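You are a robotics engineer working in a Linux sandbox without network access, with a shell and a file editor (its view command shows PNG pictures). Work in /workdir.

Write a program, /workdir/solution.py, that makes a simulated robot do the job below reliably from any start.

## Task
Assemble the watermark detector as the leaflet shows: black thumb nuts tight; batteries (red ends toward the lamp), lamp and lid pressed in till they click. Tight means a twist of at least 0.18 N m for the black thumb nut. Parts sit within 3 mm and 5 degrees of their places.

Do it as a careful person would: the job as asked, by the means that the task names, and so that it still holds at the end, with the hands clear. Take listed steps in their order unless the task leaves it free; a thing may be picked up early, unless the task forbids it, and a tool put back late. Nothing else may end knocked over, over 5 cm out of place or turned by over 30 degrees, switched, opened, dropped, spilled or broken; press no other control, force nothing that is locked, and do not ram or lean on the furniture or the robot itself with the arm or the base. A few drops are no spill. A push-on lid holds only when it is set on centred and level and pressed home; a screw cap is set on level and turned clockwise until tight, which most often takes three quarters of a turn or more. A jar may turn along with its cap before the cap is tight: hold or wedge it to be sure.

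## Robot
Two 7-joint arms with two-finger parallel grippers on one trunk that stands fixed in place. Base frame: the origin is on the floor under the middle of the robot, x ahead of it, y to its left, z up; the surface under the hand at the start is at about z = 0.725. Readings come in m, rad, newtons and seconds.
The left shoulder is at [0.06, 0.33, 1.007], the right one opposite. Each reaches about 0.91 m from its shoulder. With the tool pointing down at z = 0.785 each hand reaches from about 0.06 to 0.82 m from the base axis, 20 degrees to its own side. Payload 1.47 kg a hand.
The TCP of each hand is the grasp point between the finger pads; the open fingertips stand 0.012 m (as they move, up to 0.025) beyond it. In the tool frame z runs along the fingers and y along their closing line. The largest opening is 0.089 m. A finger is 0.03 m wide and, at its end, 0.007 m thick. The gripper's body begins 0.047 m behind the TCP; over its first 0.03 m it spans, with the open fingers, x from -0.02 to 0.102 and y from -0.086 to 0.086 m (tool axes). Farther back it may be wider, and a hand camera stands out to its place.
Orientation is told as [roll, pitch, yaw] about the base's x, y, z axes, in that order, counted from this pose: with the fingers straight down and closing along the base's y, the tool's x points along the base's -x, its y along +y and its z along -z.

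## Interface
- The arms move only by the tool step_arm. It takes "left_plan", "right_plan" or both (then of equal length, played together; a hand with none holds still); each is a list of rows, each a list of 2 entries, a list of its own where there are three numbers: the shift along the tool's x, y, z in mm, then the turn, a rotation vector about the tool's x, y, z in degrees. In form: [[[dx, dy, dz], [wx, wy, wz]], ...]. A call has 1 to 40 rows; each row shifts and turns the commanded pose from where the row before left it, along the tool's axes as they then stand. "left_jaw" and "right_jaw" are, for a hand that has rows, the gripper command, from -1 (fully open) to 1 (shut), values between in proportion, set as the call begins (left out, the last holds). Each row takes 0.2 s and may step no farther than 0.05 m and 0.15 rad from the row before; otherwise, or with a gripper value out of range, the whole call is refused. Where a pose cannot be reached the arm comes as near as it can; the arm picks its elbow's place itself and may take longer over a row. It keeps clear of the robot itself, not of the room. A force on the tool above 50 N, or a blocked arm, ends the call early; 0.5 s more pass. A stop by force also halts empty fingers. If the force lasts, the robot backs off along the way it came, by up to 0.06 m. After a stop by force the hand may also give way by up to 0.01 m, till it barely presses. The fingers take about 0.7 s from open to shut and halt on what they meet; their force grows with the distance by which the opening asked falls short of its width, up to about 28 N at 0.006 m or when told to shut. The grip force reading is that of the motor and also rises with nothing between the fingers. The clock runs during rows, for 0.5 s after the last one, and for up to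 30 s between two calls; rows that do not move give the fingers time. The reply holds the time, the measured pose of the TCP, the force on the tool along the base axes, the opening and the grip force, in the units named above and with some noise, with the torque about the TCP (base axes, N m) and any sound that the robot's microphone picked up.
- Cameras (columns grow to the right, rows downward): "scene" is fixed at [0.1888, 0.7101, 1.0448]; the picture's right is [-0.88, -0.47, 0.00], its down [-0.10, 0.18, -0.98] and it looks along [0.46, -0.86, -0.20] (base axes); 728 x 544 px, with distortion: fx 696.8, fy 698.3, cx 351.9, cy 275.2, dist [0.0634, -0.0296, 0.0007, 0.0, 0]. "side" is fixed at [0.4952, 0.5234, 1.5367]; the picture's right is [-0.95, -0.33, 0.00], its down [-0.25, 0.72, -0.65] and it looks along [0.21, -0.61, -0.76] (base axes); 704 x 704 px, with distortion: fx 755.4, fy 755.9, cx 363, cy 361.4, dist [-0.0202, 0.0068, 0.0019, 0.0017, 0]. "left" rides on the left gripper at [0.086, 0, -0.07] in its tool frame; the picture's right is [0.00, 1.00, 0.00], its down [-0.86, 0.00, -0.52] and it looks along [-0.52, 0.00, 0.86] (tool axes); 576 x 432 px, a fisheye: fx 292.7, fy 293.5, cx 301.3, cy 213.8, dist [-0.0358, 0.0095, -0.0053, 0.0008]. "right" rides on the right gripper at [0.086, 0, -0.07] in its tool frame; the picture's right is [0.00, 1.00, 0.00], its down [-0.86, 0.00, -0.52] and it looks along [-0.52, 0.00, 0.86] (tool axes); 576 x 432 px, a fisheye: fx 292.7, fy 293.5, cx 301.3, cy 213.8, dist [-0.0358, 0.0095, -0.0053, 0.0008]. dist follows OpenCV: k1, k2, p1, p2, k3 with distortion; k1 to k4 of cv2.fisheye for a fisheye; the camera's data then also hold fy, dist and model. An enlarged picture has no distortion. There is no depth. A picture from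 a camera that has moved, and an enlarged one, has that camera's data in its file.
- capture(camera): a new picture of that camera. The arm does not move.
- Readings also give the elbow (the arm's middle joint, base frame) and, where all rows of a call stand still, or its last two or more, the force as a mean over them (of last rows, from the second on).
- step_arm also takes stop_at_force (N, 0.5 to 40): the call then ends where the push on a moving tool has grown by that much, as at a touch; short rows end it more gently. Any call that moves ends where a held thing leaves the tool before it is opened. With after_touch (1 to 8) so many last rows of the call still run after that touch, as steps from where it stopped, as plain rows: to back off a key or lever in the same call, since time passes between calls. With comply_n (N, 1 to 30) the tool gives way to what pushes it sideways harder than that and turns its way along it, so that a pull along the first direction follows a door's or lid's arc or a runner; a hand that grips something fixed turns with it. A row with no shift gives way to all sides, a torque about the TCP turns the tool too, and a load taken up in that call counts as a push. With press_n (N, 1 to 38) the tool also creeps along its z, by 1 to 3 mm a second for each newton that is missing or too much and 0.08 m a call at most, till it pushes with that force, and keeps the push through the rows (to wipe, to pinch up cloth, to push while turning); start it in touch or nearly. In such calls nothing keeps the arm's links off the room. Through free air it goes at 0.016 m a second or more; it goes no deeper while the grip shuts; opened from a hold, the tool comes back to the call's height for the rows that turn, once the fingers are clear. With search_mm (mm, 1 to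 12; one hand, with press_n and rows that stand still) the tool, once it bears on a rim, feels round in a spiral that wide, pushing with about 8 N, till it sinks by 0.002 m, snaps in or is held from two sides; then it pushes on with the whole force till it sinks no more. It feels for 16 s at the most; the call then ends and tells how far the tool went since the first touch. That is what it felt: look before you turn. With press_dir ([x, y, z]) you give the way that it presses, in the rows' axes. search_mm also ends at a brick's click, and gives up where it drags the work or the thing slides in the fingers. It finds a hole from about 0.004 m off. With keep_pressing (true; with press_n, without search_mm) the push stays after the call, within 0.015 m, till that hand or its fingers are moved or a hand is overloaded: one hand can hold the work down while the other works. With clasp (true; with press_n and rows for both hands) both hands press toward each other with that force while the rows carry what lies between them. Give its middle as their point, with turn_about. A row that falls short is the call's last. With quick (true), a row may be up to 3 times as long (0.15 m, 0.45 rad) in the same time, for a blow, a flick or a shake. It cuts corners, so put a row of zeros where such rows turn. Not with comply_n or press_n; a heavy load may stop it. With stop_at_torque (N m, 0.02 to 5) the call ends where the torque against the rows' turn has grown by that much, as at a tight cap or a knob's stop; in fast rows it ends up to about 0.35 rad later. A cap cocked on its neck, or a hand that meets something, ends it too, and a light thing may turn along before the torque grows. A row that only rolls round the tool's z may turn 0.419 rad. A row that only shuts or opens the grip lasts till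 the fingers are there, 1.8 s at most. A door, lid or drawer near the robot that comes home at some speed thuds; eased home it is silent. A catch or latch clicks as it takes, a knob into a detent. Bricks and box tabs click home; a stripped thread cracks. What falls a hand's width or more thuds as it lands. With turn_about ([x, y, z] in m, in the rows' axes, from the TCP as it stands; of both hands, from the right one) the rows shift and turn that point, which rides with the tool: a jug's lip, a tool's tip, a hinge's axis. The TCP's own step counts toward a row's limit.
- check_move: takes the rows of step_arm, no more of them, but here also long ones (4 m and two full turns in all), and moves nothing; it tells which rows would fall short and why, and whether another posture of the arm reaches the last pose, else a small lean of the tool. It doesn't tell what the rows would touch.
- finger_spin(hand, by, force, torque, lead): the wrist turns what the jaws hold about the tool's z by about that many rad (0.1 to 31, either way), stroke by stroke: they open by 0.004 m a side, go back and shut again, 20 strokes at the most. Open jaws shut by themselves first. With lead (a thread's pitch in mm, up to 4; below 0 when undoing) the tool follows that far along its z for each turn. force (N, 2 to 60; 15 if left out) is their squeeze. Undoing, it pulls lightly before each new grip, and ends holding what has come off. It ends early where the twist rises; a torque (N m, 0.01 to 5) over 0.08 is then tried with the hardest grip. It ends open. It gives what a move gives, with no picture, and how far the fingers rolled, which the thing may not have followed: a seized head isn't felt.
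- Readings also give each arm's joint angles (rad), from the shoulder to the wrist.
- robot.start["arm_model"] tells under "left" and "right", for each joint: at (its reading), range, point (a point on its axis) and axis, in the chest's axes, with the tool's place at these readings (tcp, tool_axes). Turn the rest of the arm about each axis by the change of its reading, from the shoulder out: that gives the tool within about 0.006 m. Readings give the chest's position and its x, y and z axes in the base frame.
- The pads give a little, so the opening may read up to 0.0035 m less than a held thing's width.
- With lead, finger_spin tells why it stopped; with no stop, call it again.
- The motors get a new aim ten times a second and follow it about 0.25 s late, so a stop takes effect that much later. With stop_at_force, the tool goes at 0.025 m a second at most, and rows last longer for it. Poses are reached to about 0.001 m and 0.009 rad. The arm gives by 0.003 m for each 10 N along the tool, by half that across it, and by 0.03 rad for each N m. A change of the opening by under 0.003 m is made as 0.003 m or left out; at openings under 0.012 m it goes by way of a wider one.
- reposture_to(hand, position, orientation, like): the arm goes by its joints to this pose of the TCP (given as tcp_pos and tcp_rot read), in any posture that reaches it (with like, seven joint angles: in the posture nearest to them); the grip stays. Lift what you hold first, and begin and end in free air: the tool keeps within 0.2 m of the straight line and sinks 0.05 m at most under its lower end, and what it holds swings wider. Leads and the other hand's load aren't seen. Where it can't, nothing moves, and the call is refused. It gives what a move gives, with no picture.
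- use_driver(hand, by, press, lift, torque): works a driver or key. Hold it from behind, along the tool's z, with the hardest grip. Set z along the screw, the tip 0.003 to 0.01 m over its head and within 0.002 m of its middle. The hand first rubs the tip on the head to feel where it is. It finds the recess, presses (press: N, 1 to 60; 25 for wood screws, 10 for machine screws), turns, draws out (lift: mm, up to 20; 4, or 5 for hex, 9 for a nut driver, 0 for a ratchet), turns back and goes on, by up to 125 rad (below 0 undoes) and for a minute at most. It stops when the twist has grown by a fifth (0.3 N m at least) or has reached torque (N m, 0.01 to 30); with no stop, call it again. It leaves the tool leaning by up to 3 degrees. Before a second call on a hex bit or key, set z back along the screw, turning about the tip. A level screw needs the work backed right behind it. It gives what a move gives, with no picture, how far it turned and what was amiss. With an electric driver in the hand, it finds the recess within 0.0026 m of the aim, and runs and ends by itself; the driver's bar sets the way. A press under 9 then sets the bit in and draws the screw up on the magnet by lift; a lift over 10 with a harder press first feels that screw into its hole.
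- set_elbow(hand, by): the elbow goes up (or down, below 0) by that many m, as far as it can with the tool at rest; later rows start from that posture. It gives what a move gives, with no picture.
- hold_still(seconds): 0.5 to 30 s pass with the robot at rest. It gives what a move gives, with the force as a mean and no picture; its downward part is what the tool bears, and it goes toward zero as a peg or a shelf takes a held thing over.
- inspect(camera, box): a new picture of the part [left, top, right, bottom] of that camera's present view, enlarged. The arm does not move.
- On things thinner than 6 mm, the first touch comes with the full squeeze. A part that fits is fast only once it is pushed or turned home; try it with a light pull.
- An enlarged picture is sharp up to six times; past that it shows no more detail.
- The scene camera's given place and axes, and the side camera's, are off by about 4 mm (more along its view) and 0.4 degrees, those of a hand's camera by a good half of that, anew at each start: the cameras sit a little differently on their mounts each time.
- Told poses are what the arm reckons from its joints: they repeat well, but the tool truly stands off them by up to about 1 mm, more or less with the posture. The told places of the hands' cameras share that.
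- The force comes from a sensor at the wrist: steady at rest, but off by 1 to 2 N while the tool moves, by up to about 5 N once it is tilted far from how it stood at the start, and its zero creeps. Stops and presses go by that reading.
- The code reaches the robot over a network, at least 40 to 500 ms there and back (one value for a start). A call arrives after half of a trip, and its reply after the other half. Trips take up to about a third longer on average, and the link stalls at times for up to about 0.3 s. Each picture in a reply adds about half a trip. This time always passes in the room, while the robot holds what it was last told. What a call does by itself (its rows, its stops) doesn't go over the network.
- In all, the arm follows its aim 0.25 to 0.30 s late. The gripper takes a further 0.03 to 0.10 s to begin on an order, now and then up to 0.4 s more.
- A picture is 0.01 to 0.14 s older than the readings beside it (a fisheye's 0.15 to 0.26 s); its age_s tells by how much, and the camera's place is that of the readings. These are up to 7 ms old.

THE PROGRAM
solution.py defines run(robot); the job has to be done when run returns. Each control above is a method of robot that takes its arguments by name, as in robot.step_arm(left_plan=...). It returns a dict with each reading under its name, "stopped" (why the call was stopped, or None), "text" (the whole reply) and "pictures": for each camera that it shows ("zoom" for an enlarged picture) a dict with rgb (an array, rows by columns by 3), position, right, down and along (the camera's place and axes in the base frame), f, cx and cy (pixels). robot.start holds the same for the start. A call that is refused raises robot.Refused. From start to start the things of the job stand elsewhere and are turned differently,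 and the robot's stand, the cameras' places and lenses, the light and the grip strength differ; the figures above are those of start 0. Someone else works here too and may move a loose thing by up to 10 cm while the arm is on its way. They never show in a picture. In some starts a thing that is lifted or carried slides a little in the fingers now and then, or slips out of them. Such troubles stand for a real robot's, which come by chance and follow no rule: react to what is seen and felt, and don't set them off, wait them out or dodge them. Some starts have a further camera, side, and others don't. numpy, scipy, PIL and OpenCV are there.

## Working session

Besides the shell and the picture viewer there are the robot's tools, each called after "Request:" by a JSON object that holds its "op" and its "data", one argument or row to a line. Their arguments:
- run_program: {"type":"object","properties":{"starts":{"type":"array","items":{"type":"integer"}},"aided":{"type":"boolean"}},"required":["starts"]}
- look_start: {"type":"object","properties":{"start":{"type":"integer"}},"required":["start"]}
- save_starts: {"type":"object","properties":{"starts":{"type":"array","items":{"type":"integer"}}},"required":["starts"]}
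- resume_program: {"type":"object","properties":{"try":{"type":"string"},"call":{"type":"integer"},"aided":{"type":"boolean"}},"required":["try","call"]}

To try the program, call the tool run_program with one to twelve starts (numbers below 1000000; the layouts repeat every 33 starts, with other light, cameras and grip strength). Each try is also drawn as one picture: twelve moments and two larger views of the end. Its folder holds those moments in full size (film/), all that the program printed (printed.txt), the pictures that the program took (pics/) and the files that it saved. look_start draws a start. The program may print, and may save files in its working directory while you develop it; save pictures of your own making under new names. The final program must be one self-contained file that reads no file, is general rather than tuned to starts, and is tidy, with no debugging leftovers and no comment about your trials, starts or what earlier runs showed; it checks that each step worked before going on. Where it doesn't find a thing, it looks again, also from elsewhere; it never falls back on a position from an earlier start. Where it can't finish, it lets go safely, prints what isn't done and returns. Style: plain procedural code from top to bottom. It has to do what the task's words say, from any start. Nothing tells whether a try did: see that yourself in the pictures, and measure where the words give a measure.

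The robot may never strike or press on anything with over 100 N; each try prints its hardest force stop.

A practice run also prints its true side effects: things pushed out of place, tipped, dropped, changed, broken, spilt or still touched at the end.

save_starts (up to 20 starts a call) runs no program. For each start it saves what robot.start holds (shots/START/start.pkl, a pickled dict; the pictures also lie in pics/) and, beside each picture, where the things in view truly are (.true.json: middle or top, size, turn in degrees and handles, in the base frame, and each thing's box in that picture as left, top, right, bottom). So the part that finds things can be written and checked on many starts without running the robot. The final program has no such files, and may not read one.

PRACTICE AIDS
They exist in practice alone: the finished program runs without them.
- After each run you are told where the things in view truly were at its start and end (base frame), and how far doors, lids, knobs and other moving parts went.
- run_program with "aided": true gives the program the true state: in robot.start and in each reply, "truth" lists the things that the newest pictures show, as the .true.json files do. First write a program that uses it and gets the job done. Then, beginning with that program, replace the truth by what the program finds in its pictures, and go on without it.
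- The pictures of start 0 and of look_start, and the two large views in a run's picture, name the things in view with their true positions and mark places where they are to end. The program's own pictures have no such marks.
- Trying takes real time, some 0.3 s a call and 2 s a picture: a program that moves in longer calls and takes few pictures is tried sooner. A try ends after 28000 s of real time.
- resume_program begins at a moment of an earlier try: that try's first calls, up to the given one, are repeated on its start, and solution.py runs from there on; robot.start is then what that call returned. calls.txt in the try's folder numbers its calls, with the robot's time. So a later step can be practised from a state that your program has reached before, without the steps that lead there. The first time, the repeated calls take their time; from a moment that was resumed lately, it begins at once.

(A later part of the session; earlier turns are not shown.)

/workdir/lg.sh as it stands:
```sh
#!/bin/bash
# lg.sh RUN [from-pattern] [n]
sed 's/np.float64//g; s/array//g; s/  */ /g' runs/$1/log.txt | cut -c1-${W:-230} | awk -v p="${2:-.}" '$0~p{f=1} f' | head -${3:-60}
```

```bash
cd /workdir; W=200 ./lg.sh 036_start163 "STEP 7" 95 | grep -vE "calibrated|CHECK|play" | head -22;  W=200 ./lg.sh 036_start163 "does not go" 95 | grep -vE "calibrated|CHECK|play" | head -16
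```

```text
[802 #439] STEP 7 battery
[802 #439] way ('left', (0.88), 'w', 50, 'grip', ([ 0. , 4.31, 22.73, -119.28, -119.28, -15.7 ]), 'part', ([701.77, 289.46, 732. ]), 'goal', None)
[808 #441] sight v074_sight battery [0.84 0.86 0.79] at [700.67 290.83 736.19] -100 base None
[816 #446] closed tcp [703.1 289.8 754.4] F [0.0, -0.4, 0.0] T [0.09, 0.0, 0.0] gap 0.05 gf 27.8 j7 -0.47
[829 #450] measure v075_measure battery [0.56 0.87 0.88 0.1 0.03] at [593.41 -40.49 796.38] 93 base 0.95 held [ 1.43 0.42 -4.11 0.07 0.16 -0.05] base [584.42 20.26 724.85 92.67]
[831 #452] measure v076_measure battery [0.85 0.91 0.92 0.13 0.13] at [599.89 -40.16 771.25] 93 base 0.94 held [ 1.31 0.19 -4.06 0.08 0.16 -0.09] base [584.49 20.05 724.99 92.61]
[833 #454] measure v077_measure battery [0.8 0.79 0.79 0.27 0.04] at [597.35 -40.51 767.09] 93 base 0.94 held [ 1.6 0.34 -4.12 0.21 0.16 -0.19] base [584.43 20.13 725.02 92.62]
[842 #461] lowered True (0.0094,) tcp [589. -41.2 778.8] F [0.2, 0.0, 0.7] T [-0.01, 0.0, 0.01] gap 0.05 gf 27.9 j7 1.96 [ 0.41 -0.82 8.11 -0.42 -0.08 0.21]
[845 #464] measure v078_measure battery [0.83 0.88 0.88 0.34 0.38] at [598.7 -41.57 763.62] 92 base 0.94 held [ 1.41 -0.09 -4.08 0.09 0.16 -0.11] base [584.38 19.78 724.83 92.61]
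[854 #471] lowered True (0.0094,) tcp [588.1 -41.8 778.5] F [0.3, -0.5, 0.8] T [0.05, -0.02, 0.01] gap 0.05 gf 28.1 j7 1.97 [-0.21 0.01 7.88 0.16 -0.19 0.08]
[857 #474] measure v079_measure battery [0.83 0.87 0.87 0.35 0.38] at [598.18 -41.08 764.01] 93 base 0.92 held [ 1.56 -0.04 -4.03 -0.05 0.16 0. ] base [584.33 19.89 724.97 92.61]
[866 #481] lowered True (0.0094,) tcp [588.6 -42. 778.2] F [-0.2, -0.3, 0.6] T [0.02, -0.01, 0.01] gap 0.05 gf 28.1 j7 1.97 [-0.58 -0.43 7.41 -0.01 0.06 -0.04]
[869 #484] measure v080_measure battery [0.79 0.87 0.88 0.32 0.34] at [598.77 -39.97 763.89] 93 base 0.89 held [ 1.63 0.2 -3.99 -0.15 0.16 0.08] base [584.25 20.11 724.79 92.61]
[872 #486] lowered True (0.0094,) tcp [588. -41.8 778.5] F [0.3, -0.8, 0.1] T [0.12, 0.04, 0.01] gap 0.05 gf 27.6 j7 1.97 [-0.29 0.17 7.85 -0.01 -0.14 -0.11]
[875 #489] measure v081_measure battery [0.83 0.87 0.87 0.38 0.38] at [598.18 -40.44 763.94] 93 base 0.93 held [ 1.37 -0.01 -3.94 -0.13 0.17 0.04] base [584.35 20.12 725. 92.6 ]
[882 #494] lowered True (0.0094,) tcp [588.5 -40.9 778.3] F [0.1, -0.3, 0.5] T [0.1, 0.03, -0.01] gap 0.05 gf 27.7 j7 1.97 [ 0.38 -0.55 7.39 -0. -0.13 -0.06]
[884 #497] measure v082_measure battery [0.84 0.89 0.89 0.31 0.9 ] at [599.18 -40.07 763.84] 93 base 0.94 held [ 1.2 0.31 -3.9 -0.11 0.17 -0.01] base [584.09 20.02 724.99 92.62]
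[894 #504] lowered True (0.0094,) tcp [586.9 -42.4 778.7] F [0.1, 0.2, -0.1] T [0.08, 0.04, 0.01] gap 0.05 gf 28.1 j7 1.97 [-0.64 0.72 7.77 -0. -0.11 -0.03]
[896 #507] measure v083_measure battery [0.84 0.87 0.88 0.38 0.39] at [598.25 -41.01 764.11] 93 base 0.94 held [ 0.95 0.04 -3.84 -0.14 0.17 -0.03] base [584.39 19.98 724.93 92.61]
[905 #514] lowered True (0.0094,) tcp [587.2 -40.8 778.4] F [0.0, -0.4, 0.1] T [0.08, -0.01, 0.0] gap 0.05 gf 27.8 j7 1.98 [ 0.66 0.46 7.42 0.29 0.15 -0. ]
[908 #517] measure v084_measure battery [0.84 0.88 0.88 0.47 0.47] at [598.54 -40.57 764.23] 93 base 0.86 held [ 0.8 0.05 -3.79 -0.16 0.17 -0.05] base [584.41 19.98 724.91 92.6 ]
[915 #522] lowered True (0.0094,) tcp [588.1 -42.1 778.4] F [0.2, -0.2, 0.4] T [0.05, 0.04, 0.0] gap 0.05 gf 28.0 j7 1.98 [-0.56 -0.61 7.43 0. -0.16 0.09]
[984 #579] PRINT Trouble: the battery does not go into its seat
[988 #581] PUT ASIDE tcp [588.4 -43.3 874.7] F [0.1, -0.2, -0.5] T [0.04, 0.01, 0.0] gap 0.05 gf 28.1 j7 2.05
[995 #583] lowered True (0.035, 4, 0.003) tcp [457. -8. 750.8] F [0.1, 0.1, 0.3] T [0.05, 0.06, 0.02] gap 0.05 gf 27.9 j7 1.47 [ 41.49 134.15 -22.49 14.66 3.71 27.06]
[998 #585] STEP 7 battery
[998 #585] way ('left', (0.88), 'w', 50, 'grip', ([ 0. , 4.31, 22.73, -119.28, -119.28, -15.7 ]), 'part', ([460.82, -5.39, 732. ]), 'goal', None)
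[1000 #587] sight v091_sight battery [0.92 0.92 0.92 0.17] at [460.37 -6.62 732.01] 120 base None
[1008 #592] closed tcp [457.4 -8.9 754.7] F [-0.3, -0.2, 0.2] T [0.05, -0.04, 0.02] gap 0.05 gf 27.9 j7 1.47
[1014 #595] measure v092_measure battery [0.88 0.87 0.87 0.88 0.88] at [595.54 -40.63 792.82] 93 base 0.94 held [ 0.62 0.31 0.06 0.12 -0.01 -0.1 ] base [584.56 19.98 725.03 92.72]
[1017 #597] measure v093_measure battery [0.68 0.8 0.8 0.84 0.17] at [595.61 -41.12 772.97] 93 base 0.95 held [ 1.23 0.22 -0.5 -0.01 0.04 0.04] base [584.49 20.21 725.08 92.65]
[1019 #599] measure v094_measure battery [0.83 0.87 0.88 0.88 0.1 ] at [597.4 -40.53 764.34] 93 base 0.94 held [ 1.31 0.2 -0.45 0.05 0.04 -0.03] base [584.24 19.94 724.97 92.63]
[1028 #606] lowered True (0.0094,) tcp [588.3 -41.3 779.6] F [0.3, -0.8, 0.0] T [0.05, -0.02, 0.01] gap 0.05 gf 27.5 j7 2.00 [ 0.32 -0.51 5.25 -0.07 0.04 -0.01]
[1034 #610] seat_height 5.6935 v095_seat battery [0.9 0.9 0.9 0.9 0.11] at [597.18 -40.81 759.17] 93 base 0.87
[1046 #613] lowered False (0.0206, 20, 0.001) tcp [598.8 -40.8 784.2] F [-4.1, 5.2, 17.2] T [0.25, 0.17, -0.06] gap 0.0 gf 22.9 j7 0.52 
[1048 #614] STEP 8 battery
[1048 #614] way ('left', (7.41), 'w', 14, 'grip', ([ 4.96, -0. , 25. , -0. , 165.01, -0. ]), 'part', ([752.76, 280.03, 732. ]), 'goal', (([460., -5.]), 180))
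[1060 #617] sight FAILED v096_sight battery [0.7 0.82 0.83 0.82] at [752.31 281.25 735.51] -100 base None
```

```bash
cd /workdir && ls && wc -l src/*.py && cat build.sh
```

```text
__pycache__
body.py
build.sh
dev.py
drop.py
dv.py
exp.py
exp2.py
exp3.py
exp4.py
expA.py
expB.py
fitbase.py
fitparts.py
fitparts2.py
lg.sh
lib0.py
mont.py
off.py
ortho.py
pics
runs
shots
solution.py
src
src_ctx2
src_ctx5
src_ctx7
src_ctx8
start0
sub.py
t1.py
t10.py
t11.py
t12.py
t13.py
t14.py
t15.py
t16.py
t17.py
t18.py
t19.py
t2.py
t20.py
t21.py
t22.py
t3.py
t4.py
t5.py
t6.py
t7.py
t8.py
t9.py
tab.py
vis.py
    86 src/a_head.py
   206 src/b_models.py
   299 src/c_vision.py
   251 src/d_motion.py
   414 src/e_plan.py
   253 src/f_find.py
   453 src/g_job.py
   222 src/x_debug.py
  2184 total
#!/bin/bash
# ./build.sh final => clean file ; ./build.sh ['python line'] => debug build
cd /workdir
if [ "$1" = final ]; then cat src/[a-h]_*.py > solution.py; else cat src/[a-h]_*.py src/x_debug.py > solution.py; echo "$1" >> solution.py; fi
python3 -m py_compile solution.py
```

```bash
cd /workdir && cat src/a_head.py src/b_models.py
```

```text
"""Assembles the watermark detector in the order of its leaflet.

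Everything is found with the two hand cameras, by fitting the outlines of simple solid models to the pictures.
Poses are 4 x 4 matrices in the robot's base frame, in metres; the models are written in millimetres.
"""
from collections import namedtuple
from itertools import product
from types import SimpleNamespace

import cv2
import numpy as np
from numpy.linalg import inv, norm
from scipy.ndimage import (binary_erosion, binary_opening, distance_transform_edt, gaussian_filter1d, grey_closing,
                           label, maximum_filter, minimum_filter1d)
from scipy.optimize import least_squares
from scipy.spatial.transform import Rotation

MM = 1e-3
DEG = np.pi / 180
TABLE = 0.725
UP = np.array([0.0, 0.0, 1.0])
HANDS = ("left", "right")


class Trouble(Exception):
    """A step did not work out; the text says why."""


# ---------------------------------------------------------------- poses

def unit(v):
    return v / np.maximum(norm(v, axis=-1, keepdims=True), 1e-12)


def pose(position=(0, 0, 0), yaw=0.0, pitch=0.0, roll=0.0):
    T = np.eye(4)
    T[:3, :3] = Rotation.from_euler("xyz", [roll, pitch, yaw]).as_matrix()
    T[:3, 3] = position
    return T


def shifted(T, by):
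    T = T.copy()
    T[:3, 3] += by
    return T


def twist(x):
    T = np.eye(4)
    T[:3, :3] = Rotation.from_rotvec(x[3:]).as_matrix()
    T[:3, 3] = x[:3]
    return T


def untwist(T):
    return np.r_[T[:3, 3], Rotation.from_matrix(T[:3, :3]).as_rotvec()]


def apply(T, points):
    return np.asarray(points) @ T[:3, :3].T + T[:3, 3]


def wrap(angle):
    return (angle + np.pi) % (2 * np.pi) - np.pi


def heading(T):
    return np.arctan2(T[1, 0], T[0, 0])


def at_height(T, z):
    return shifted(T, UP * (z - T[2, 3]))


def levelled(T):
    """The pose turned the least way that sets one of its axes upright."""
    k = np.abs(T[2, :3]).argmax()
    level = T.copy()
    level[:3, :3] = Rotation.align_vectors([UP], [T[:3, k] * np.sign(T[2, k])])[0].as_matrix() @ T[:3, :3]
    return level


def dot(a, b):
    return (a * b).sum(-1, keepdims=True)


# ---------------------------------------------------------------- models

Solid = namedtuple("Solid", "centre half colour bevel axis")

# Colours as offsets from the table's green: log red/green, log blue/green, log brightness, and their leeway.
COLOURS = {
    "table": (0.0, 0.0, -0.1, 0.06, 0.6), "white": (0.21, 0.03, 0.45, 0.07, 0.4),
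    "black": (0.15, 0.15, -0.9, 0.12, 0.45), "red": (1.0, 0.1, -0.7, 0.4, 0.6),
    "steel": (0.14, 0.13, 0.0, 0.15, 1.0), "grey": (0.14, 0.12, 0.2, 0.06, 0.45),
    "teal": (-0.2, 0.17, 0.15, 0.3, 0.5), "paper": (0.14, 0.1, 0.55, 0.15, 0.4),
    "clear": (0.025, 0.09, 0.12, 0.04, 0.3), "blue": (0.0, 0.43, -0.35, 0.12, 0.45),
    "navy": (-0.05, 0.5, -0.6, 0.16, 0.5), "nut": (0.15, 0.13, -0.6, 0.07, 0.4),
    "green": (-0.3, -0.3, -0.15, 0.17, 0.5), "orange": (0.72, -0.5, -0.1, 0.2, 0.5),
    "slate": (0.08, 0.19, -0.1, 0.06, 0.45), "wood": (0.5, -0.23, -0.25, 0.15, 0.5),
    "shadow": (0.15, 0.15, -1.5, 0.3, 0.9), "open": (0.0, 0.0, 0.0, 9.0, 9.0),
    "finger": (0.15, 0.15, -1.3, 0.15, 0.6), "amber": (0.76, -0.6, -0.2, 0.36, 0.7),
    "lens": (0.2, 0.0, 0.2, 0.12, 0.9), "ink": (0.15, 0.14, -0.5, 0.12, 0.7), "knurl": (0.12, 0.1, -0.9, 0.11, 0.7),
    "emerald": (-0.4, -0.3, -0.05, 0.2, 0.5),
}
COLOUR_INDEX = {name: i for i, name in enumerate(COLOURS)}
COLOUR_TABLE = np.array(list(COLOURS.values()), np.float32)
SHADE = np.array([-0.15, -0.08, -0.85])  # what an upright face, lit by the table alone, loses


def box(u, v, w, colour, bevel=0.5):
    span = np.array([sorted(u), sorted(v), sorted(w)], float) * MM
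    return Solid(span.mean(1), (span[:, 1] - span[:, 0]) / 2, COLOUR_INDEX[colour], bevel * MM, None)


def rod(centre, axis, radius, length, colour, bevel=0.5):
    half = np.full(3, radius * MM)
    half[axis] = length * MM / 2
    return Solid(np.array(centre, float) * MM, half, COLOUR_INDEX[colour], bevel * MM, axis)


def skeleton(solids, spacing=2.0 * MM):
    """Points along the solids' edges: place, direction, the two faces' normals, rounding, side, owner."""
    rows, E = [], np.eye(3)
    for i, s in enumerate(solids):
        inner = s.half - s.bevel
        for a in range(3) if s.axis is None else [s.axis]:
            b, c = (a + 1) % 3, (a + 2) % 3
            n = int(max(2 * inner[a] / spacing, min(2.2 * inner[a] / MM, 3)))
            along = ((np.arange(n) + 0.5) / max(n, 1) * 2 - 1) * inner[a]
            if s.axis is None:
                for sb, sc, t in product((-1, 1), (-1, 1), along):
                    place = s.centre + E[a] * t + E[b] * sb * inner[b] + E[c] * sc * inner[c]
                    rows.append(np.r_[place, E[a], E[b] * sb, E[c] * sc, s.bevel, 0, i])
                continue
            for side, t in product((-1, 1), along):
                rows.append(np.r_[s.centre + E[a] * t, E[a], E[b], E[c], s.half[b], side, i])
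            count = max(14, int(2 * np.pi * inner[b] / spacing))
            for side, t in product((-1, 1), np.arange(count) * 2 * np.pi / count):
                out = E[b] * np.cos(t) + E[c] * np.sin(t)
                place = s.centre + E[a] * side * inner[a] + out * inner[b]
                rows.append(np.r_[place, np.cross(E[a], out), out, E[a] * side, s.bevel, 0, i])
    return np.array(rows)


def model(name, size, cues, solids, creases=False, period=180, marks=()):
    """cues: the colours that give it away from afar; period: the turn about z, in degrees, that leaves it the same;
    marks: printed patches, of which only the colour counts."""
    return SimpleNamespace(name=name, half=np.array(size) * MM / 2, cues=cues, solids=[*solids, *marks],
                           edges=skeleton(solids), creases=creases, period=period * DEG)


PLATE = 22.0
TRAY, SOCKET, SLOT, POCKET = -61.5, -1.5, 23.5, 62.5
POST, POST_TOP = 37.0, 66.0


def base_solids():
    """The base in its own frame: x runs from the battery tray to the posts, z starts at its foot."""
    def wall(middle, u, v, height):
        return box((middle + u[0], middle + u[1]), v, (PLATE, PLATE + height), "black")

    solids = [box((-102.5, 102.5), (-52, 52), (2.7, PLATE), "white", 2.2), wall(TRAY, (-26, 26), (-2, 2), 7),
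              box((-47.5, -31.5), (-45, -35), (PLATE, PLATE + 3), "red", 0.7)]
    for s in (-1, 1):
        solids += [wall(TRAY, (25.5 * s, 28.5 * s), (-20, 20), 9), wall(TRAY, (-26, 26), (17 * s, 20 * s), 7),
                   wall(SOCKET, (11.4 * s, 14.4 * s), (-18.4, 18.4), 6),
                   wall(SOCKET, (-12, 12), (15.4 * s, 18.4 * s), 6),
                   wall(SLOT, (-5.4, 5.4), (24.4 * s, 27.4 * s), 16),
                   wall(POCKET, (-23.4, 23.4), (24.4 * s, 27.4 * s), 16),
                   rod((POCKET, POST * s, (PLATE + POST_TOP) / 2), 2, 3, POST_TOP - PLATE, "steel", 1)]
        for t in (-1, 1):
            solids += [wall(SLOT, (2.4 * t, 5.4 * t), (20 * s, 25 * s), 16),
                       wall(POCKET, (20.4 * t, 23.4 * t), (18 * s, 25 * s), 16)]
    return solids


BASE = model("detector base", (205, 104, 44), ["white"], base_solids(), period=360)
STAMP = model("stamp plate", (40, 48, 8), ["grey", "paper"], [
    box((-20, 20), (-24, 24), (-4, 4), "grey"), box((-13, 13), (-15.5, 15.5), (4, 4.05), "paper", 0),
    box((-11.2, 11.2), (-13.4, 13.4), (4.05, 4.1), "teal", 0)], creases=True)
BLOCK = model("clear acrylic block", (40, 48, 20), ["clear"], [
    box((-20, 20), (-24, 24), (-10, 10), "clear", 0.4)], creases=True)
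FRAME = model("blue clamp frame", (48, 94, 6), ["blue"], [
    box((-24, 24), (-47, 47), (-3, 3), "blue", 0.3), rod((0, 0, 3), 2, 18, 0.05, "open", 0),
    rod((0, -POST, 3), 2, 3.75, 0.05, "open", 0), rod((0, POST, 3), 2, 3.75, 0.05, "open", 0)])
NUT = model("black thumb nut", (26, 26, 13), ["nut"], [
    rod((0, 0, 2), 2, 13.3, 9, "knurl", 0.3), rod((0, 0, 6.5), 2, 3.3, 0.05, "shadow", 0),
    rod((0, 0, -4.5), 2, 7.5, 4, "knurl", 0.3), rod((0, 0, -6.5), 2, 3.3, 0.05, "shadow", 0)], period=0)
FILTER = model("green filter slide", (4, 48, 42), ["green", "wood"], [
    box((-2, 2), (-24, 24), (7.1, 21), "emerald"), box((-2, 2), (-24, 24), (-21, -14.8), "emerald"),
    box((-2, 2), (-24, -18), (-16, 8), "emerald"), box((-2, 2), (18, 24), (-16, 8), "emerald"),
    box((-0.3, 0.3), (-19, 19), (-16, 8), "open", 0)], creases=True)
LAMP = model("orange lamp plug", (22, 30, 32), ["orange"], [
    box((-11, 11), (-15, 15), (-16, 16), "amber", 1.5), rod((12.6, 0, 3.3), 0, 7.7, 3.3, "lens", 1.5)], period=360,
    marks=[box((x, x + 3), (x / 2 - 2.3, 2.3 - x / 2), (16, 16.05), "ink", 0) for x in (-6.5, -3.5, -0.5)])
BATTERY = model("battery", (50, 14, 14), ["navy", "red"], [
    rod((-7, 0, 0), 0, 7, 36, "navy"), rod((17.4, 0, 0), 0, 7, 12.8, "red"),
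    rod((24.4, 0, 0), 0, 2.5, 1.2, "steel", 0.3)], period=360)
LID = model("grey battery lid", (64, 47, 19), ["slate"], [
    box((-32, 32), (-23.5, 23.5), (-9, 9.6), "slate", 0.4), box((-29, 29), (-20.5, 20.5), (-9.05, -9), "open", 0)],
    creases=True)
STANDS = {
    FRAME.name: [box((-34, 34), (23 * s, 31 * s), (-15, -3), "wood") for s in (-1, 1)] + [
        box((-5, 5), (-23, 23), (-15, -3), "wood")],
    FILTER.name: [box((2.5 * s, 20 * s), (-30, 30), (-31, -11), "wood") for s in (-1, 1)],
    BATTERY.name: [box((-18, 18), (-26, 26), (-11, -4), "wood")],
}


def lying(height, pitch=0, roll=0):
    return pose((0, 0, TABLE + height * MM), 0, pitch * DEG, roll * DEG)


# The ways in which each thing may lie, the usual one first.
RESTINGS = {
    BASE.name: [lying(0)], STAMP.name: [lying(4)], BLOCK.name: [lying(10)], FRAME.name: [lying(15), lying(3)],
    NUT.name: [lying(6.5)], FILTER.name: [lying(31), lying(21)], LAMP.name: [lying(16)],
    BATTERY.name: [lying(11), lying(7)], LID.name: [lying(9.5)],
}


def half_height(thing, T):
    return np.abs(T[2, :3]) @ thing.half


def on_table(thing, T):
    return at_height(T, TABLE + half_height(thing, T))


def sides(thing):
    """The thing on the table with each of its sides up, but for the lamp standing on its lens."""
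    turns = [pose(roll=k * np.pi / 2) for k in range(4)] + [pose(pitch=-np.pi / 2), pose(pitch=np.pi / 2)]
    return [on_table(thing, turn) for turn in turns[:5 if thing is LAMP else 6]]


def symmetries(thing):
    """The turns that leave the thing as it was."""
    if thing is NUT:
        return [pose(yaw=a) for a in np.arange(0, 360, 30) * DEG]
    if thing is BATTERY:
        return [pose(roll=a) for a in np.arange(0, 360, 15) * DEG]
    return [pose(yaw=yaw, roll=roll) for yaw in ([0] if thing is LAMP else [0, np.pi])
            for roll in ([0, np.pi] if thing in (BLOCK, FRAME) else [0])]


def look_alikes(thing):
    """The turns that leave the thing's outline much as it was, though not the thing."""
    kept = []
    for turn in (twist(np.r_[0, 0, 0, by]) for by in Rotation.create_group("O").as_rotvec()):
        alike = np.abs(np.log(np.abs(turn[:3, :3]) @ thing.half / thing.half)).max() < 0.2
        if alike and not any(np.allclose(turn @ same, other) for same in symmetries(thing) for other in kept):
            kept.append(turn)
    return kept


def distinct(thing, poses):
    """Those of the poses that have, as far as can be told, a different side of the thing up."""
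    turns, kept = np.array(symmetries(thing))[:, :3, :3], []
    for T in poses:
        if all((turns @ T[2, :3] @ other[2, :3]).max() < np.cos(16 * DEG) for other in kept):
            kept.append(T)
    return kept


def buried(points, bodies, depth=1.2 * MM):
    """Which of the points lie so deep inside the bodies."""
    inside = np.zeros(points.shape[:-1], bool)
    for solids, T in bodies:
        local = apply(inv(T), points)
        for s in solids:
            inside |= (np.abs(local - s.centre) < s.half - depth).all(-1)
    return inside


def reach_of_tips(gap):
    """How far the fingertips stand beyond the TCP at this opening."""
    return np.sqrt(0.055 ** 2 - (gap / 2 - 0.009) ** 2) - 0.030


def gripper(gap):
    """The hand's solids in the tool frame."""
    tip, pad = reach_of_tips(gap) / MM, gap / 2 / MM
    solids = [box((-27, 27), (-52, 52), (-150, -47), "finger"), box((-56, -27), (-20, 20), (-120, -80), "finger")]
    for s in (-1, 1):
        solids += [box((-15.5, 15.5), (pad * s, (pad + 7) * s), (tip - 38, tip), "finger"),
                   box((-9, 9), ((pad + 7) * s, (pad + 13.5) * s), (tip - 38, tip - 7), "finger"),
                   box((-15, 15), ((pad + 3) * s, (pad + 19) * s), (tip - 68, tip - 38), "finger"),
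                   box((-7, 7), ((pad + 19) * s, (pad + 48) * s), (tip - 90, tip - 52), "finger")]
    return solids
```

```bash
cd /workdir && cat src/c_vision.py
```

```text
# ---------------------------------------------------------------- seeing

def camera_of(picture):
    T = pose(picture["position"])
    T[:3, :3] = Rotation.from_matrix(np.stack([picture[k] for k in ("right", "down", "along")], 1)).as_matrix()
    return T


def make_view(picture, tool, gap, mount, usual_tint=None):
    """A picture with its corrected camera pose, its colours counted from the table's, and the fingers in it."""
    told = camera_of(picture)
    rgb = picture["rgb"].astype(np.float32)
    level = np.log(cv2.GaussianBlur(rgb, (0, 0), 0.9) + 8)
    tint = np.stack([level[..., 0] - level[..., 1], level[..., 2] - level[..., 1], level[..., 1]], -1)
    few = tint[::4, ::4].reshape(-1, 3)
    table = np.array([-0.15, -0.14, 4.8], np.float32) if usual_tint is None else usual_tint.copy()
    for leeway in (0.16, 0.08, 0.05) if usual_tint is None else (0.06,):
        green = few[(norm(few[:, :2] - table[:2], axis=1) < leeway) & (few[:, 2] > 3.6)]
        if len(green) > 0.08 * len(few):
            table = np.median(green, 0)
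    return SimpleNamespace(lens=picture, told=told, camera=told @ mount, rgb=rgb, tint=tint - table, table=table,
                           tool=tool, hand=(gripper(gap), tool))


def pixels(view, points):
    lens = view.lens
    p = apply(inv(view.camera), points)
    x, y, z = p[..., 0], p[..., 1], p[..., 2]
    if lens.get("model") == "fisheye":
        r = np.maximum(np.hypot(x, y), 1e-9)
        t, k = np.minimum(np.arctan2(r, z), 1.5), lens["dist"]
        scale = np.where(t < 1.0, t * (1 + k[0] * t ** 2 + k[1] * t ** 4 + k[2] * t ** 6 + k[3] * t ** 8), 9) / r
    else:
        scale = 1 / np.maximum(z, 1e-3)
    return np.stack([lens["f"] * x * scale + lens["cx"], lens.get("fy", lens["f"]) * y * scale + lens["cy"]], -1)


def in_picture(view, uv, margin=4):
    height, width = view.rgb.shape[:2]
    return (uv.min(-1) > margin) & (uv[..., 0] < width - margin) & (uv[..., 1] < height - margin)


def sample(image, uv):
    flat = uv.astype(np.float32).reshape(len(uv), -1, 2)
    values = cv2.remap(image, flat[..., 0], flat[..., 1], cv2.INTER_LINEAR, borderMode=cv2.BORDER_REPLICATE)
    return values.reshape(uv.shape[:-1] + image.shape[2:])


def likeness(tint, colour):
    c = COLOUR_TABLE[colour]
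    hue = ((tint[..., 0] - c[..., 0]) ** 2 + (tint[..., 1] - c[..., 1]) ** 2) / c[..., 3] ** 2
    return np.exp(-0.5 * (hue + ((tint[..., 2] - c[..., 2]) / c[..., 4]) ** 2))


def cast(bodies, eye, targets):
    """What the rays from eye to the targets meet first: distance, running number of the solid, and colour."""
    rays = unit(targets - eye)
    depth, owner = np.full(len(rays), np.inf), np.full(len(rays), -1)
    colours = []
    for solids, T in bodies:
        start, d = apply(inv(T), eye), rays @ T[:3, :3]
        d[np.abs(d) < 1e-9] = 1e-9
        for s in solids:
            o = start - s.centre
            t1, t2 = (-s.half - o) / d, (s.half - o) / d
            near, far = np.minimum(t1, t2).max(1), np.maximum(t1, t2).min(1)
            if s.axis is not None:
                k = [(s.axis + 1) % 3, (s.axis + 2) % 3]
                a, b = (d[:, k] ** 2).sum(1), d[:, k] @ o[k]
                square = b * b - a * (o[k] @ o[k] - s.half[k[0]] ** 2)
                root = np.sqrt(np.maximum(square, 0))
                near = np.maximum(near, (-b - root) / a)
                far = np.where(square > 0, np.minimum(far, (-b + root) / a), -1)
            hit = (near < far) & (near > 0) & (near < depth)
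            depth[hit], owner[hit] = near[hit], len(colours)
            colours.append(s.colour)
    return depth, owner, np.array(colours + [COLOUR_INDEX["table"]])[owner]


def outline(thing, T, view, others, most=10000):
    """The thing's edge points that this view should show, with the colours on either side of them."""
    K = thing.edges[::1 + len(thing.edges) // most]
    eye = view.camera[:3, 3]
    place, bevel, side, own = apply(T, K[:, :3]), K[:, 12:13], K[:, 13], K[:, 14]
    along, first, second = (K[:, i:i + 3] @ T[:3, :3].T for i in (3, 6, 9))
    to_eye = unit(eye - place)
    a, b = (first * to_eye).sum(1), (second * to_eye).sum(1)
    out = unit(np.cross(along, to_eye))
    out *= np.where(side != 0, side, np.sign((out * (first + second)).sum(1)))[:, None]
    rim = (a * b < 0) | (side != 0)
    crease = (a > 0.2) & (b > 0.2) & thing.creases & (own == 0)
    place = place + bevel * np.where(rim[:, None], out, (first + second) / np.sqrt(2))
    step = 0.4 * MM + 0.42 * bevel * (side == 0)[:, None]
    keep = (rim | crease) & (np.abs((along * to_eye).sum(1)) < 0.93) & in_picture(view, pixels(view, place), 8)
    place, along, out, own, step, crease = (x[keep] for x in (place, along, out, own, step, crease))
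    n = len(place)
    depth, owner, colour = cast([(thing.solids, T)] + others, eye, np.r_[place - 0.3 * MM * out, place + step * out])
    open_side = depth[n:] > norm(place - eye, axis=1) - 6 * MM
    keep = (owner[:n] == own) & open_side & ((colour[:n] != colour[n:]) | crease)
    keep &= colour[n:] != COLOUR_INDEX["finger"]
    return SimpleNamespace(place=place[keep], along=along[keep], out=out[keep], inner=colour[:n][keep],
                           outer=colour[n:][keep], count=int(keep.sum()))


def find_edges(view, seen, reach):
    """Looks across each expected edge for the real one: pixel, direction in px^-1 m, offset, whether it was found."""
    uv = pixels(view, seen.place)
    along = pixels(view, seen.place + seen.along * MM) - uv
    across = unit(along)[:, ::-1] * [-1, 1]
    scale = ((pixels(view, seen.place + seen.out * MM) - uv) * across).sum(1) / MM
    across, scale = across * np.sign(scale)[:, None], np.maximum(np.abs(scale), 100)
    pixel = 1 / np.median(scale)
    blur, reach = max(0.16 * MM, 0.8 * pixel), max(reach, 2 * pixel)
    step = blur / 1.6
    count = int(reach / step) + 5
    offsets = np.arange(-count, count + 1) * step
    spread = np.linspace(-1, 1, 5) * max(1, 1.5 * pixel / MM)
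    grid = (uv[:, None, None] + (across * scale[:, None])[:, None, None] * offsets[None, :, None, None]
            + along[:, None, None] * spread[None, None, :, None])
    profile = sample(view.rgb, grid).mean(2)
    slope = gaussian_filter1d(profile, 1.6, axis=1, order=1) * 5 / (profile.mean(1, keepdims=True) + 12)
    change = np.stack([2 * (slope[..., 0] - slope[..., 1]), 2 * (slope[..., 2] - slope[..., 1]), slope.mean(-1)], -1)
    inner, outer = COLOUR_TABLE[seen.inner], COLOUR_TABLE[seen.outer]
    expected = (outer[:, :3] - inner[:, :3]) * [2, 2, 1]
    sure = (norm(expected, axis=1) > 0.6) & (np.maximum(inner[:, 4], outer[:, 4]) < 1)
    strength = norm(change, axis=2)
    strength[sure[:, None] & ((change * expected[:, None]).sum(2) < 0)] = 0
    merit = np.sqrt(strength) * np.exp(-0.5 * (offsets / reach) ** 2)
    merit[(strength < np.roll(strength, 1, 1)) | (strength < np.roll(strength, -1, 1))] = 0
    merit[:, :4] = merit[:, -4:] = 0
    rows, k = np.arange(len(uv)), np.clip(merit.argmax(1), 1, 2 * count - 1)
    before, peak, after = strength[rows, k - 1], strength[rows, k], strength[rows, k + 1]
    offset = offsets[k] + step * np.clip(0.5 * (before - after) / np.minimum(before - 2 * peak + after, -1e-6), -1, 1)
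    found = (merit[rows, k] > 0) & (peak > np.clip(0.15 * norm(expected, axis=1), 0.06, 0.2))
    return uv + across * (scale * offset)[:, None], across / scale[:, None], offset, found, pixel


def fit(thing, guess, views, others, leeway, reaches=(3, 1.6, 0.9, 0.6), axes=np.eye(3)):
    """Draws the model onto the pictures' edges. leeway is how far it may go from the guess, along and about
    the axes, in mm and degrees. Gives the pose and the share of its edges that the pictures bear out."""
    stiffness = np.diag(1 / (np.array(leeway) * np.repeat([MM, DEG], 3)) ** 2)
    frame = np.eye(4)
    frame[:3, :3], frame[:3, 3] = axes, guess[:3, 3]
    local = inv(frame) @ guess
    x, share = np.zeros(6), 0.0
    for reach in reaches:
        T, columns = frame @ twist(x) @ local, []
        for view in views:
            seen = outline(thing, T, view, others + [view.hand])
            if seen.count < 10:
                return guess, 0.0
            target, across, _, found, pixel = find_edges(view, seen, reach * MM)
            points = apply(inv(T), seen.place)
            columns.append([found, np.full(seen.count, pixel)] + [
                ((pixels(view, apply(frame @ twist(x + dx) @ local, points)) - target) * across).sum(1)
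                for dx in np.r_[np.zeros((1, 6)), np.eye(6) * 1e-4]])
        found, pixel, miss, *moved = np.concatenate(columns, 1)
        slope, dx = (np.array(moved) - miss).T / 1e-4, np.zeros(6)
        for width in (1, 0.5, 0.3, 0.2, 0.2):
            scatter = np.maximum(width * reach * MM, 0.4 * pixel)
            weight = found / (1 + ((miss + slope @ dx) / scatter) ** 2) ** 2 / np.maximum(0.3 * MM, 0.7 * pixel) ** 2
            dx = -np.linalg.solve(slope.T @ (slope * weight[:, None]) + stiffness,
                                  slope.T @ (weight * miss) + stiffness @ x)
        x = x + dx
        share = np.mean(found * (np.abs(miss + slope @ dx) < np.maximum(0.35 * MM, 0.8 * pixel)))
    return frame @ twist(x) @ local, share


def colour_match(thing, T, view, others):
    """How well the picture's colours agree with the thing standing there, from 0 to 1. Its sides may be in shade."""
    eye, radius = view.camera[:3, 3], norm(thing.half)
    grid = np.stack(np.meshgrid(*[np.linspace(-radius, radius, 44)] * 2), -1).reshape(-1, 2)
    points = T[:3, 3] + grid @ view.camera[:3, :2].T
    depth, owner, colour = cast([(thing.solids, T)] + others + [view.hand], eye, points)
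    uv = pixels(view, points)
    mine = (owner >= 0) & (owner < len(thing.solids)) & in_picture(view, uv) & (colour != COLOUR_INDEX["open"])
    if mine.sum() < 8:
        return 0.0
    height = np.minimum(depth, 1) * unit(points - eye)[:, 2]
    steep = np.hypot(*np.gradient(height.reshape(44, 44), radius / 22)).ravel() > 0.4
    shades = np.multiply.outer(np.outer([0, 0.5, 1], steep[mine]), SHADE)
    match = np.minimum(3 * likeness(sample(view.tint, uv[mine]) - shades, colour[mine]).max(0), 1)
    if thing is BLOCK:
        match[cast(others, eye, points[mine])[1] >= 0] = 1
    return np.mean(match) * np.mean([match[colour[mine] == c].mean() for c in set(colour[mine])]) ** 0.5


def plane(z, low, high, step):
    x, y = np.meshgrid(np.arange(low[0], high[0], step), np.arange(low[1], high[1], step), indexing="ij")
    return np.stack([x, y, np.full_like(x, z)], -1)


def top_view(view, points):
    """The picture laid onto a level plane of points: colours, and where it shows that plane at all."""
    uv, coarse = pixels(view, points), points[::3, ::3]
    hidden = cast([view.hand], view.camera[:3, 3], coarse.reshape(-1, 3))[1].reshape(coarse.shape[:2]) >= 0
    hidden = np.kron(maximum_filter(hidden, 3), np.ones((3, 3), bool))[:uv.shape[0], :uv.shape[1]]
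    return sample(view.tint, uv), in_picture(view, uv) & ~hidden


def resemblance(thing, view, points, known):
    """How much each point of the plane looks like the thing, and how much like the table or a known body."""
    tint, shown = top_view(view, points)
    table = likeness(tint, COLOUR_INDEX["table"]) * shown
    tint = tint - cv2.blur(tint * table[..., None], (51, 51)) / (cv2.blur(table, (51, 51))[..., None] + 0.02)
    like = np.max([likeness(tint, COLOUR_INDEX[colour]) for colour in thing.cues], 0) * shown
    _, owner, colour = (x.reshape(shown.shape) for x in cast(known, view.camera[:3, 3], points.reshape(-1, 3)))
    usual = likeness(tint, colour) * (owner >= 0) * shown
    return np.maximum(like - usual, 0), np.maximum(table, usual)


def blobs(thing, view, low, high, known):
    """The likeliest places for the thing: patches of its size and colour with nothing strange round them."""
    step = 2.5 * MM
    maps = resemblance(thing, view, plane(TABLE + 15 * MM, low, high, step), known)
    size = int(1.7 * np.sqrt(np.sort(thing.half)[1:].prod()) / step) | 1
    span = int(2 * thing.half.max() / step) | 1
    inner, outer = (span + 4, span + 4), (span + 20, span + 20)
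    ring = [(cv2.boxFilter(x, -1, outer, normalize=False) - cv2.boxFilter(x, -1, inner, normalize=False))
            / (np.prod(outer) - np.prod(inner)) for x in maps]
    score = (cv2.blur(maps[0], (size, size)) - ring[0]) * (0.15 + ring[1]) ** 2
    peaks = np.argwhere((score == maximum_filter(score, size + 2)) & (score > max(0.02, 0.2 * score.max())))
    return np.array(low) + peaks[np.argsort(-score[tuple(peaks.T)])] * step


def meeting_point(thing, views, xy, known):
    """Where the thing's colours, as seen from several sides, meet in space."""
    step, best = 2 * MM, (-1, None)
    for z in TABLE + np.arange(4, 75, 4) * MM:
        points = plane(z, xy - 0.05, xy + 0.05, step)
        common = np.min([resemblance(thing, view, points, known)[0] for view in views], 0)
        heap = cv2.GaussianBlur(common, (0, 0), 0.5 * norm(thing.half) / step, borderType=cv2.BORDER_CONSTANT)
        best = max(best, (heap.max(), points.reshape(-1, 3)[heap.argmax()]), key=lambda f: f[0])
    return best[1]


def scan(thing, resting, xy, view, radius):
    """Tries the resting pose at all headings and places round xy; gives the best few with their scores."""
    size = norm(thing.half)
    step = max(MM, size / 55)
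    z = resting[2, 3] + 0.5 * half_height(thing, resting)
    slack, margin = int(radius / step), int(1.5 * size / step) + 4
    low = np.array(xy) - (slack + margin) * step
    tint, shown = top_view(view, plane(z, low, low + (2 * (slack + margin) + 0.5) * step, step))
    smooth = cv2.GaussianBlur(tint * np.float32([2, 2, 0.8]), (0, 0), 0.9)
    gx, gy = np.gradient(smooth, axis=0), np.gradient(smooth, axis=1)
    edges = np.array([norm(gx * np.cos(a) + gy * np.sin(a), axis=2) for a in np.arange(8) * np.pi / 8])
    edges = np.maximum(edges - 0.7 * np.roll(edges, 4, 0), 0)
    faint = 0.01 + 0.05 * norm(COLOUR_TABLE[thing.solids[0].colour, :3] * [2, 2, 0.8])
    edges = (edges / (edges + faint) * shown).astype(np.float32)
    likes = {s.colour: np.float32(0.5) * likeness(tint, s.colour) * shown for s in thing.solids}
    eye, width = view.camera[:3, 3], 2 * slack + 1
    period = max(thing.period, DEG) if abs(resting[2, 2]) > 0.99 else 2 * np.pi
    tries = []
    for yaw in np.arange(0, period - 1e-6, min(2.5 * step / size, 7.5 * DEG)):
        T = pose((xy[0], xy[1], 0), yaw) @ resting
        seen = outline(thing, T, view, [], most=700)
        if seen.count < 8:
            continue
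        edge, beside, inside = ((eye + (p - eye) * ((z - eye[2]) / (p[:, 2:] - eye[2])))[:, :2] for p in (
            seen.place, seen.place + seen.along * MM, seen.place - seen.out * 1.5 * MM))
        ways = np.round(np.arctan2(*(beside - edge).T[::-1]) / (np.pi / 8) + 4).astype(int) % 8
        edge, inside = (np.clip(np.round((p - low) / step).astype(int) - slack, 0, 2 * margin) for p in (edge, inside))
        score = np.zeros((width, width), np.float32)
        for way, (i, j), (k, m), colour in zip(ways, edge, inside, seen.inner):
            score += edges[way, i:i + width, j:j + width]
            score += likes[colour][k:k + width, m:m + width]
        best = np.unravel_index(score.argmax(), score.shape)
        tries.append((score.max() / seen.count, yaw, shifted(T, np.r_[(np.array(best) - slack) * step, 0])))
    chosen = []
    for score, yaw, T in sorted(tries, key=lambda t: -t[0]):
        apart = all(abs((yaw - other + period / 2) % period - period / 2) > 0.5 for _, other, _ in chosen)
        if apart and len(chosen) < 2 and score > 0.85 * max(t[0] for t in tries):
            chosen.append((score, yaw, T))
    return [(T, score) for score, _, T in chosen]


def judge(thing, guess, views, leeway, others, axes=np.eye(3)):
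    """Fits the thing; gives its pose and a score from 0 to 1 for its edges and colours."""
    T, share = fit(thing, guess, views, others, leeway, axes=axes)
    scores = []
    for view in views:
        whole = outline(thing, T, view, others + [view.hand]).count / (1 + outline(
            thing, T, SimpleNamespace(**{**vars(view), "camera": facing(view.camera, T[:3, 3])}), others).count)
        scores.append(share * colour_match(thing, T, view, others) * min(1.0, 0.3 + whole))
    return T, np.mean(scores)


def best_of(fits):
    return max(fits, key=lambda f: f[1], default=(None, 0.0))


def facing(camera, point):
    """The camera turned on the spot so as to look at the point."""
    T = camera.copy()
    T[:3, :3] = Rotation.align_vectors([point - camera[:3, 3]], [camera[:3, 2]])[0].as_matrix() @ camera[:3, :3]
    return T
```

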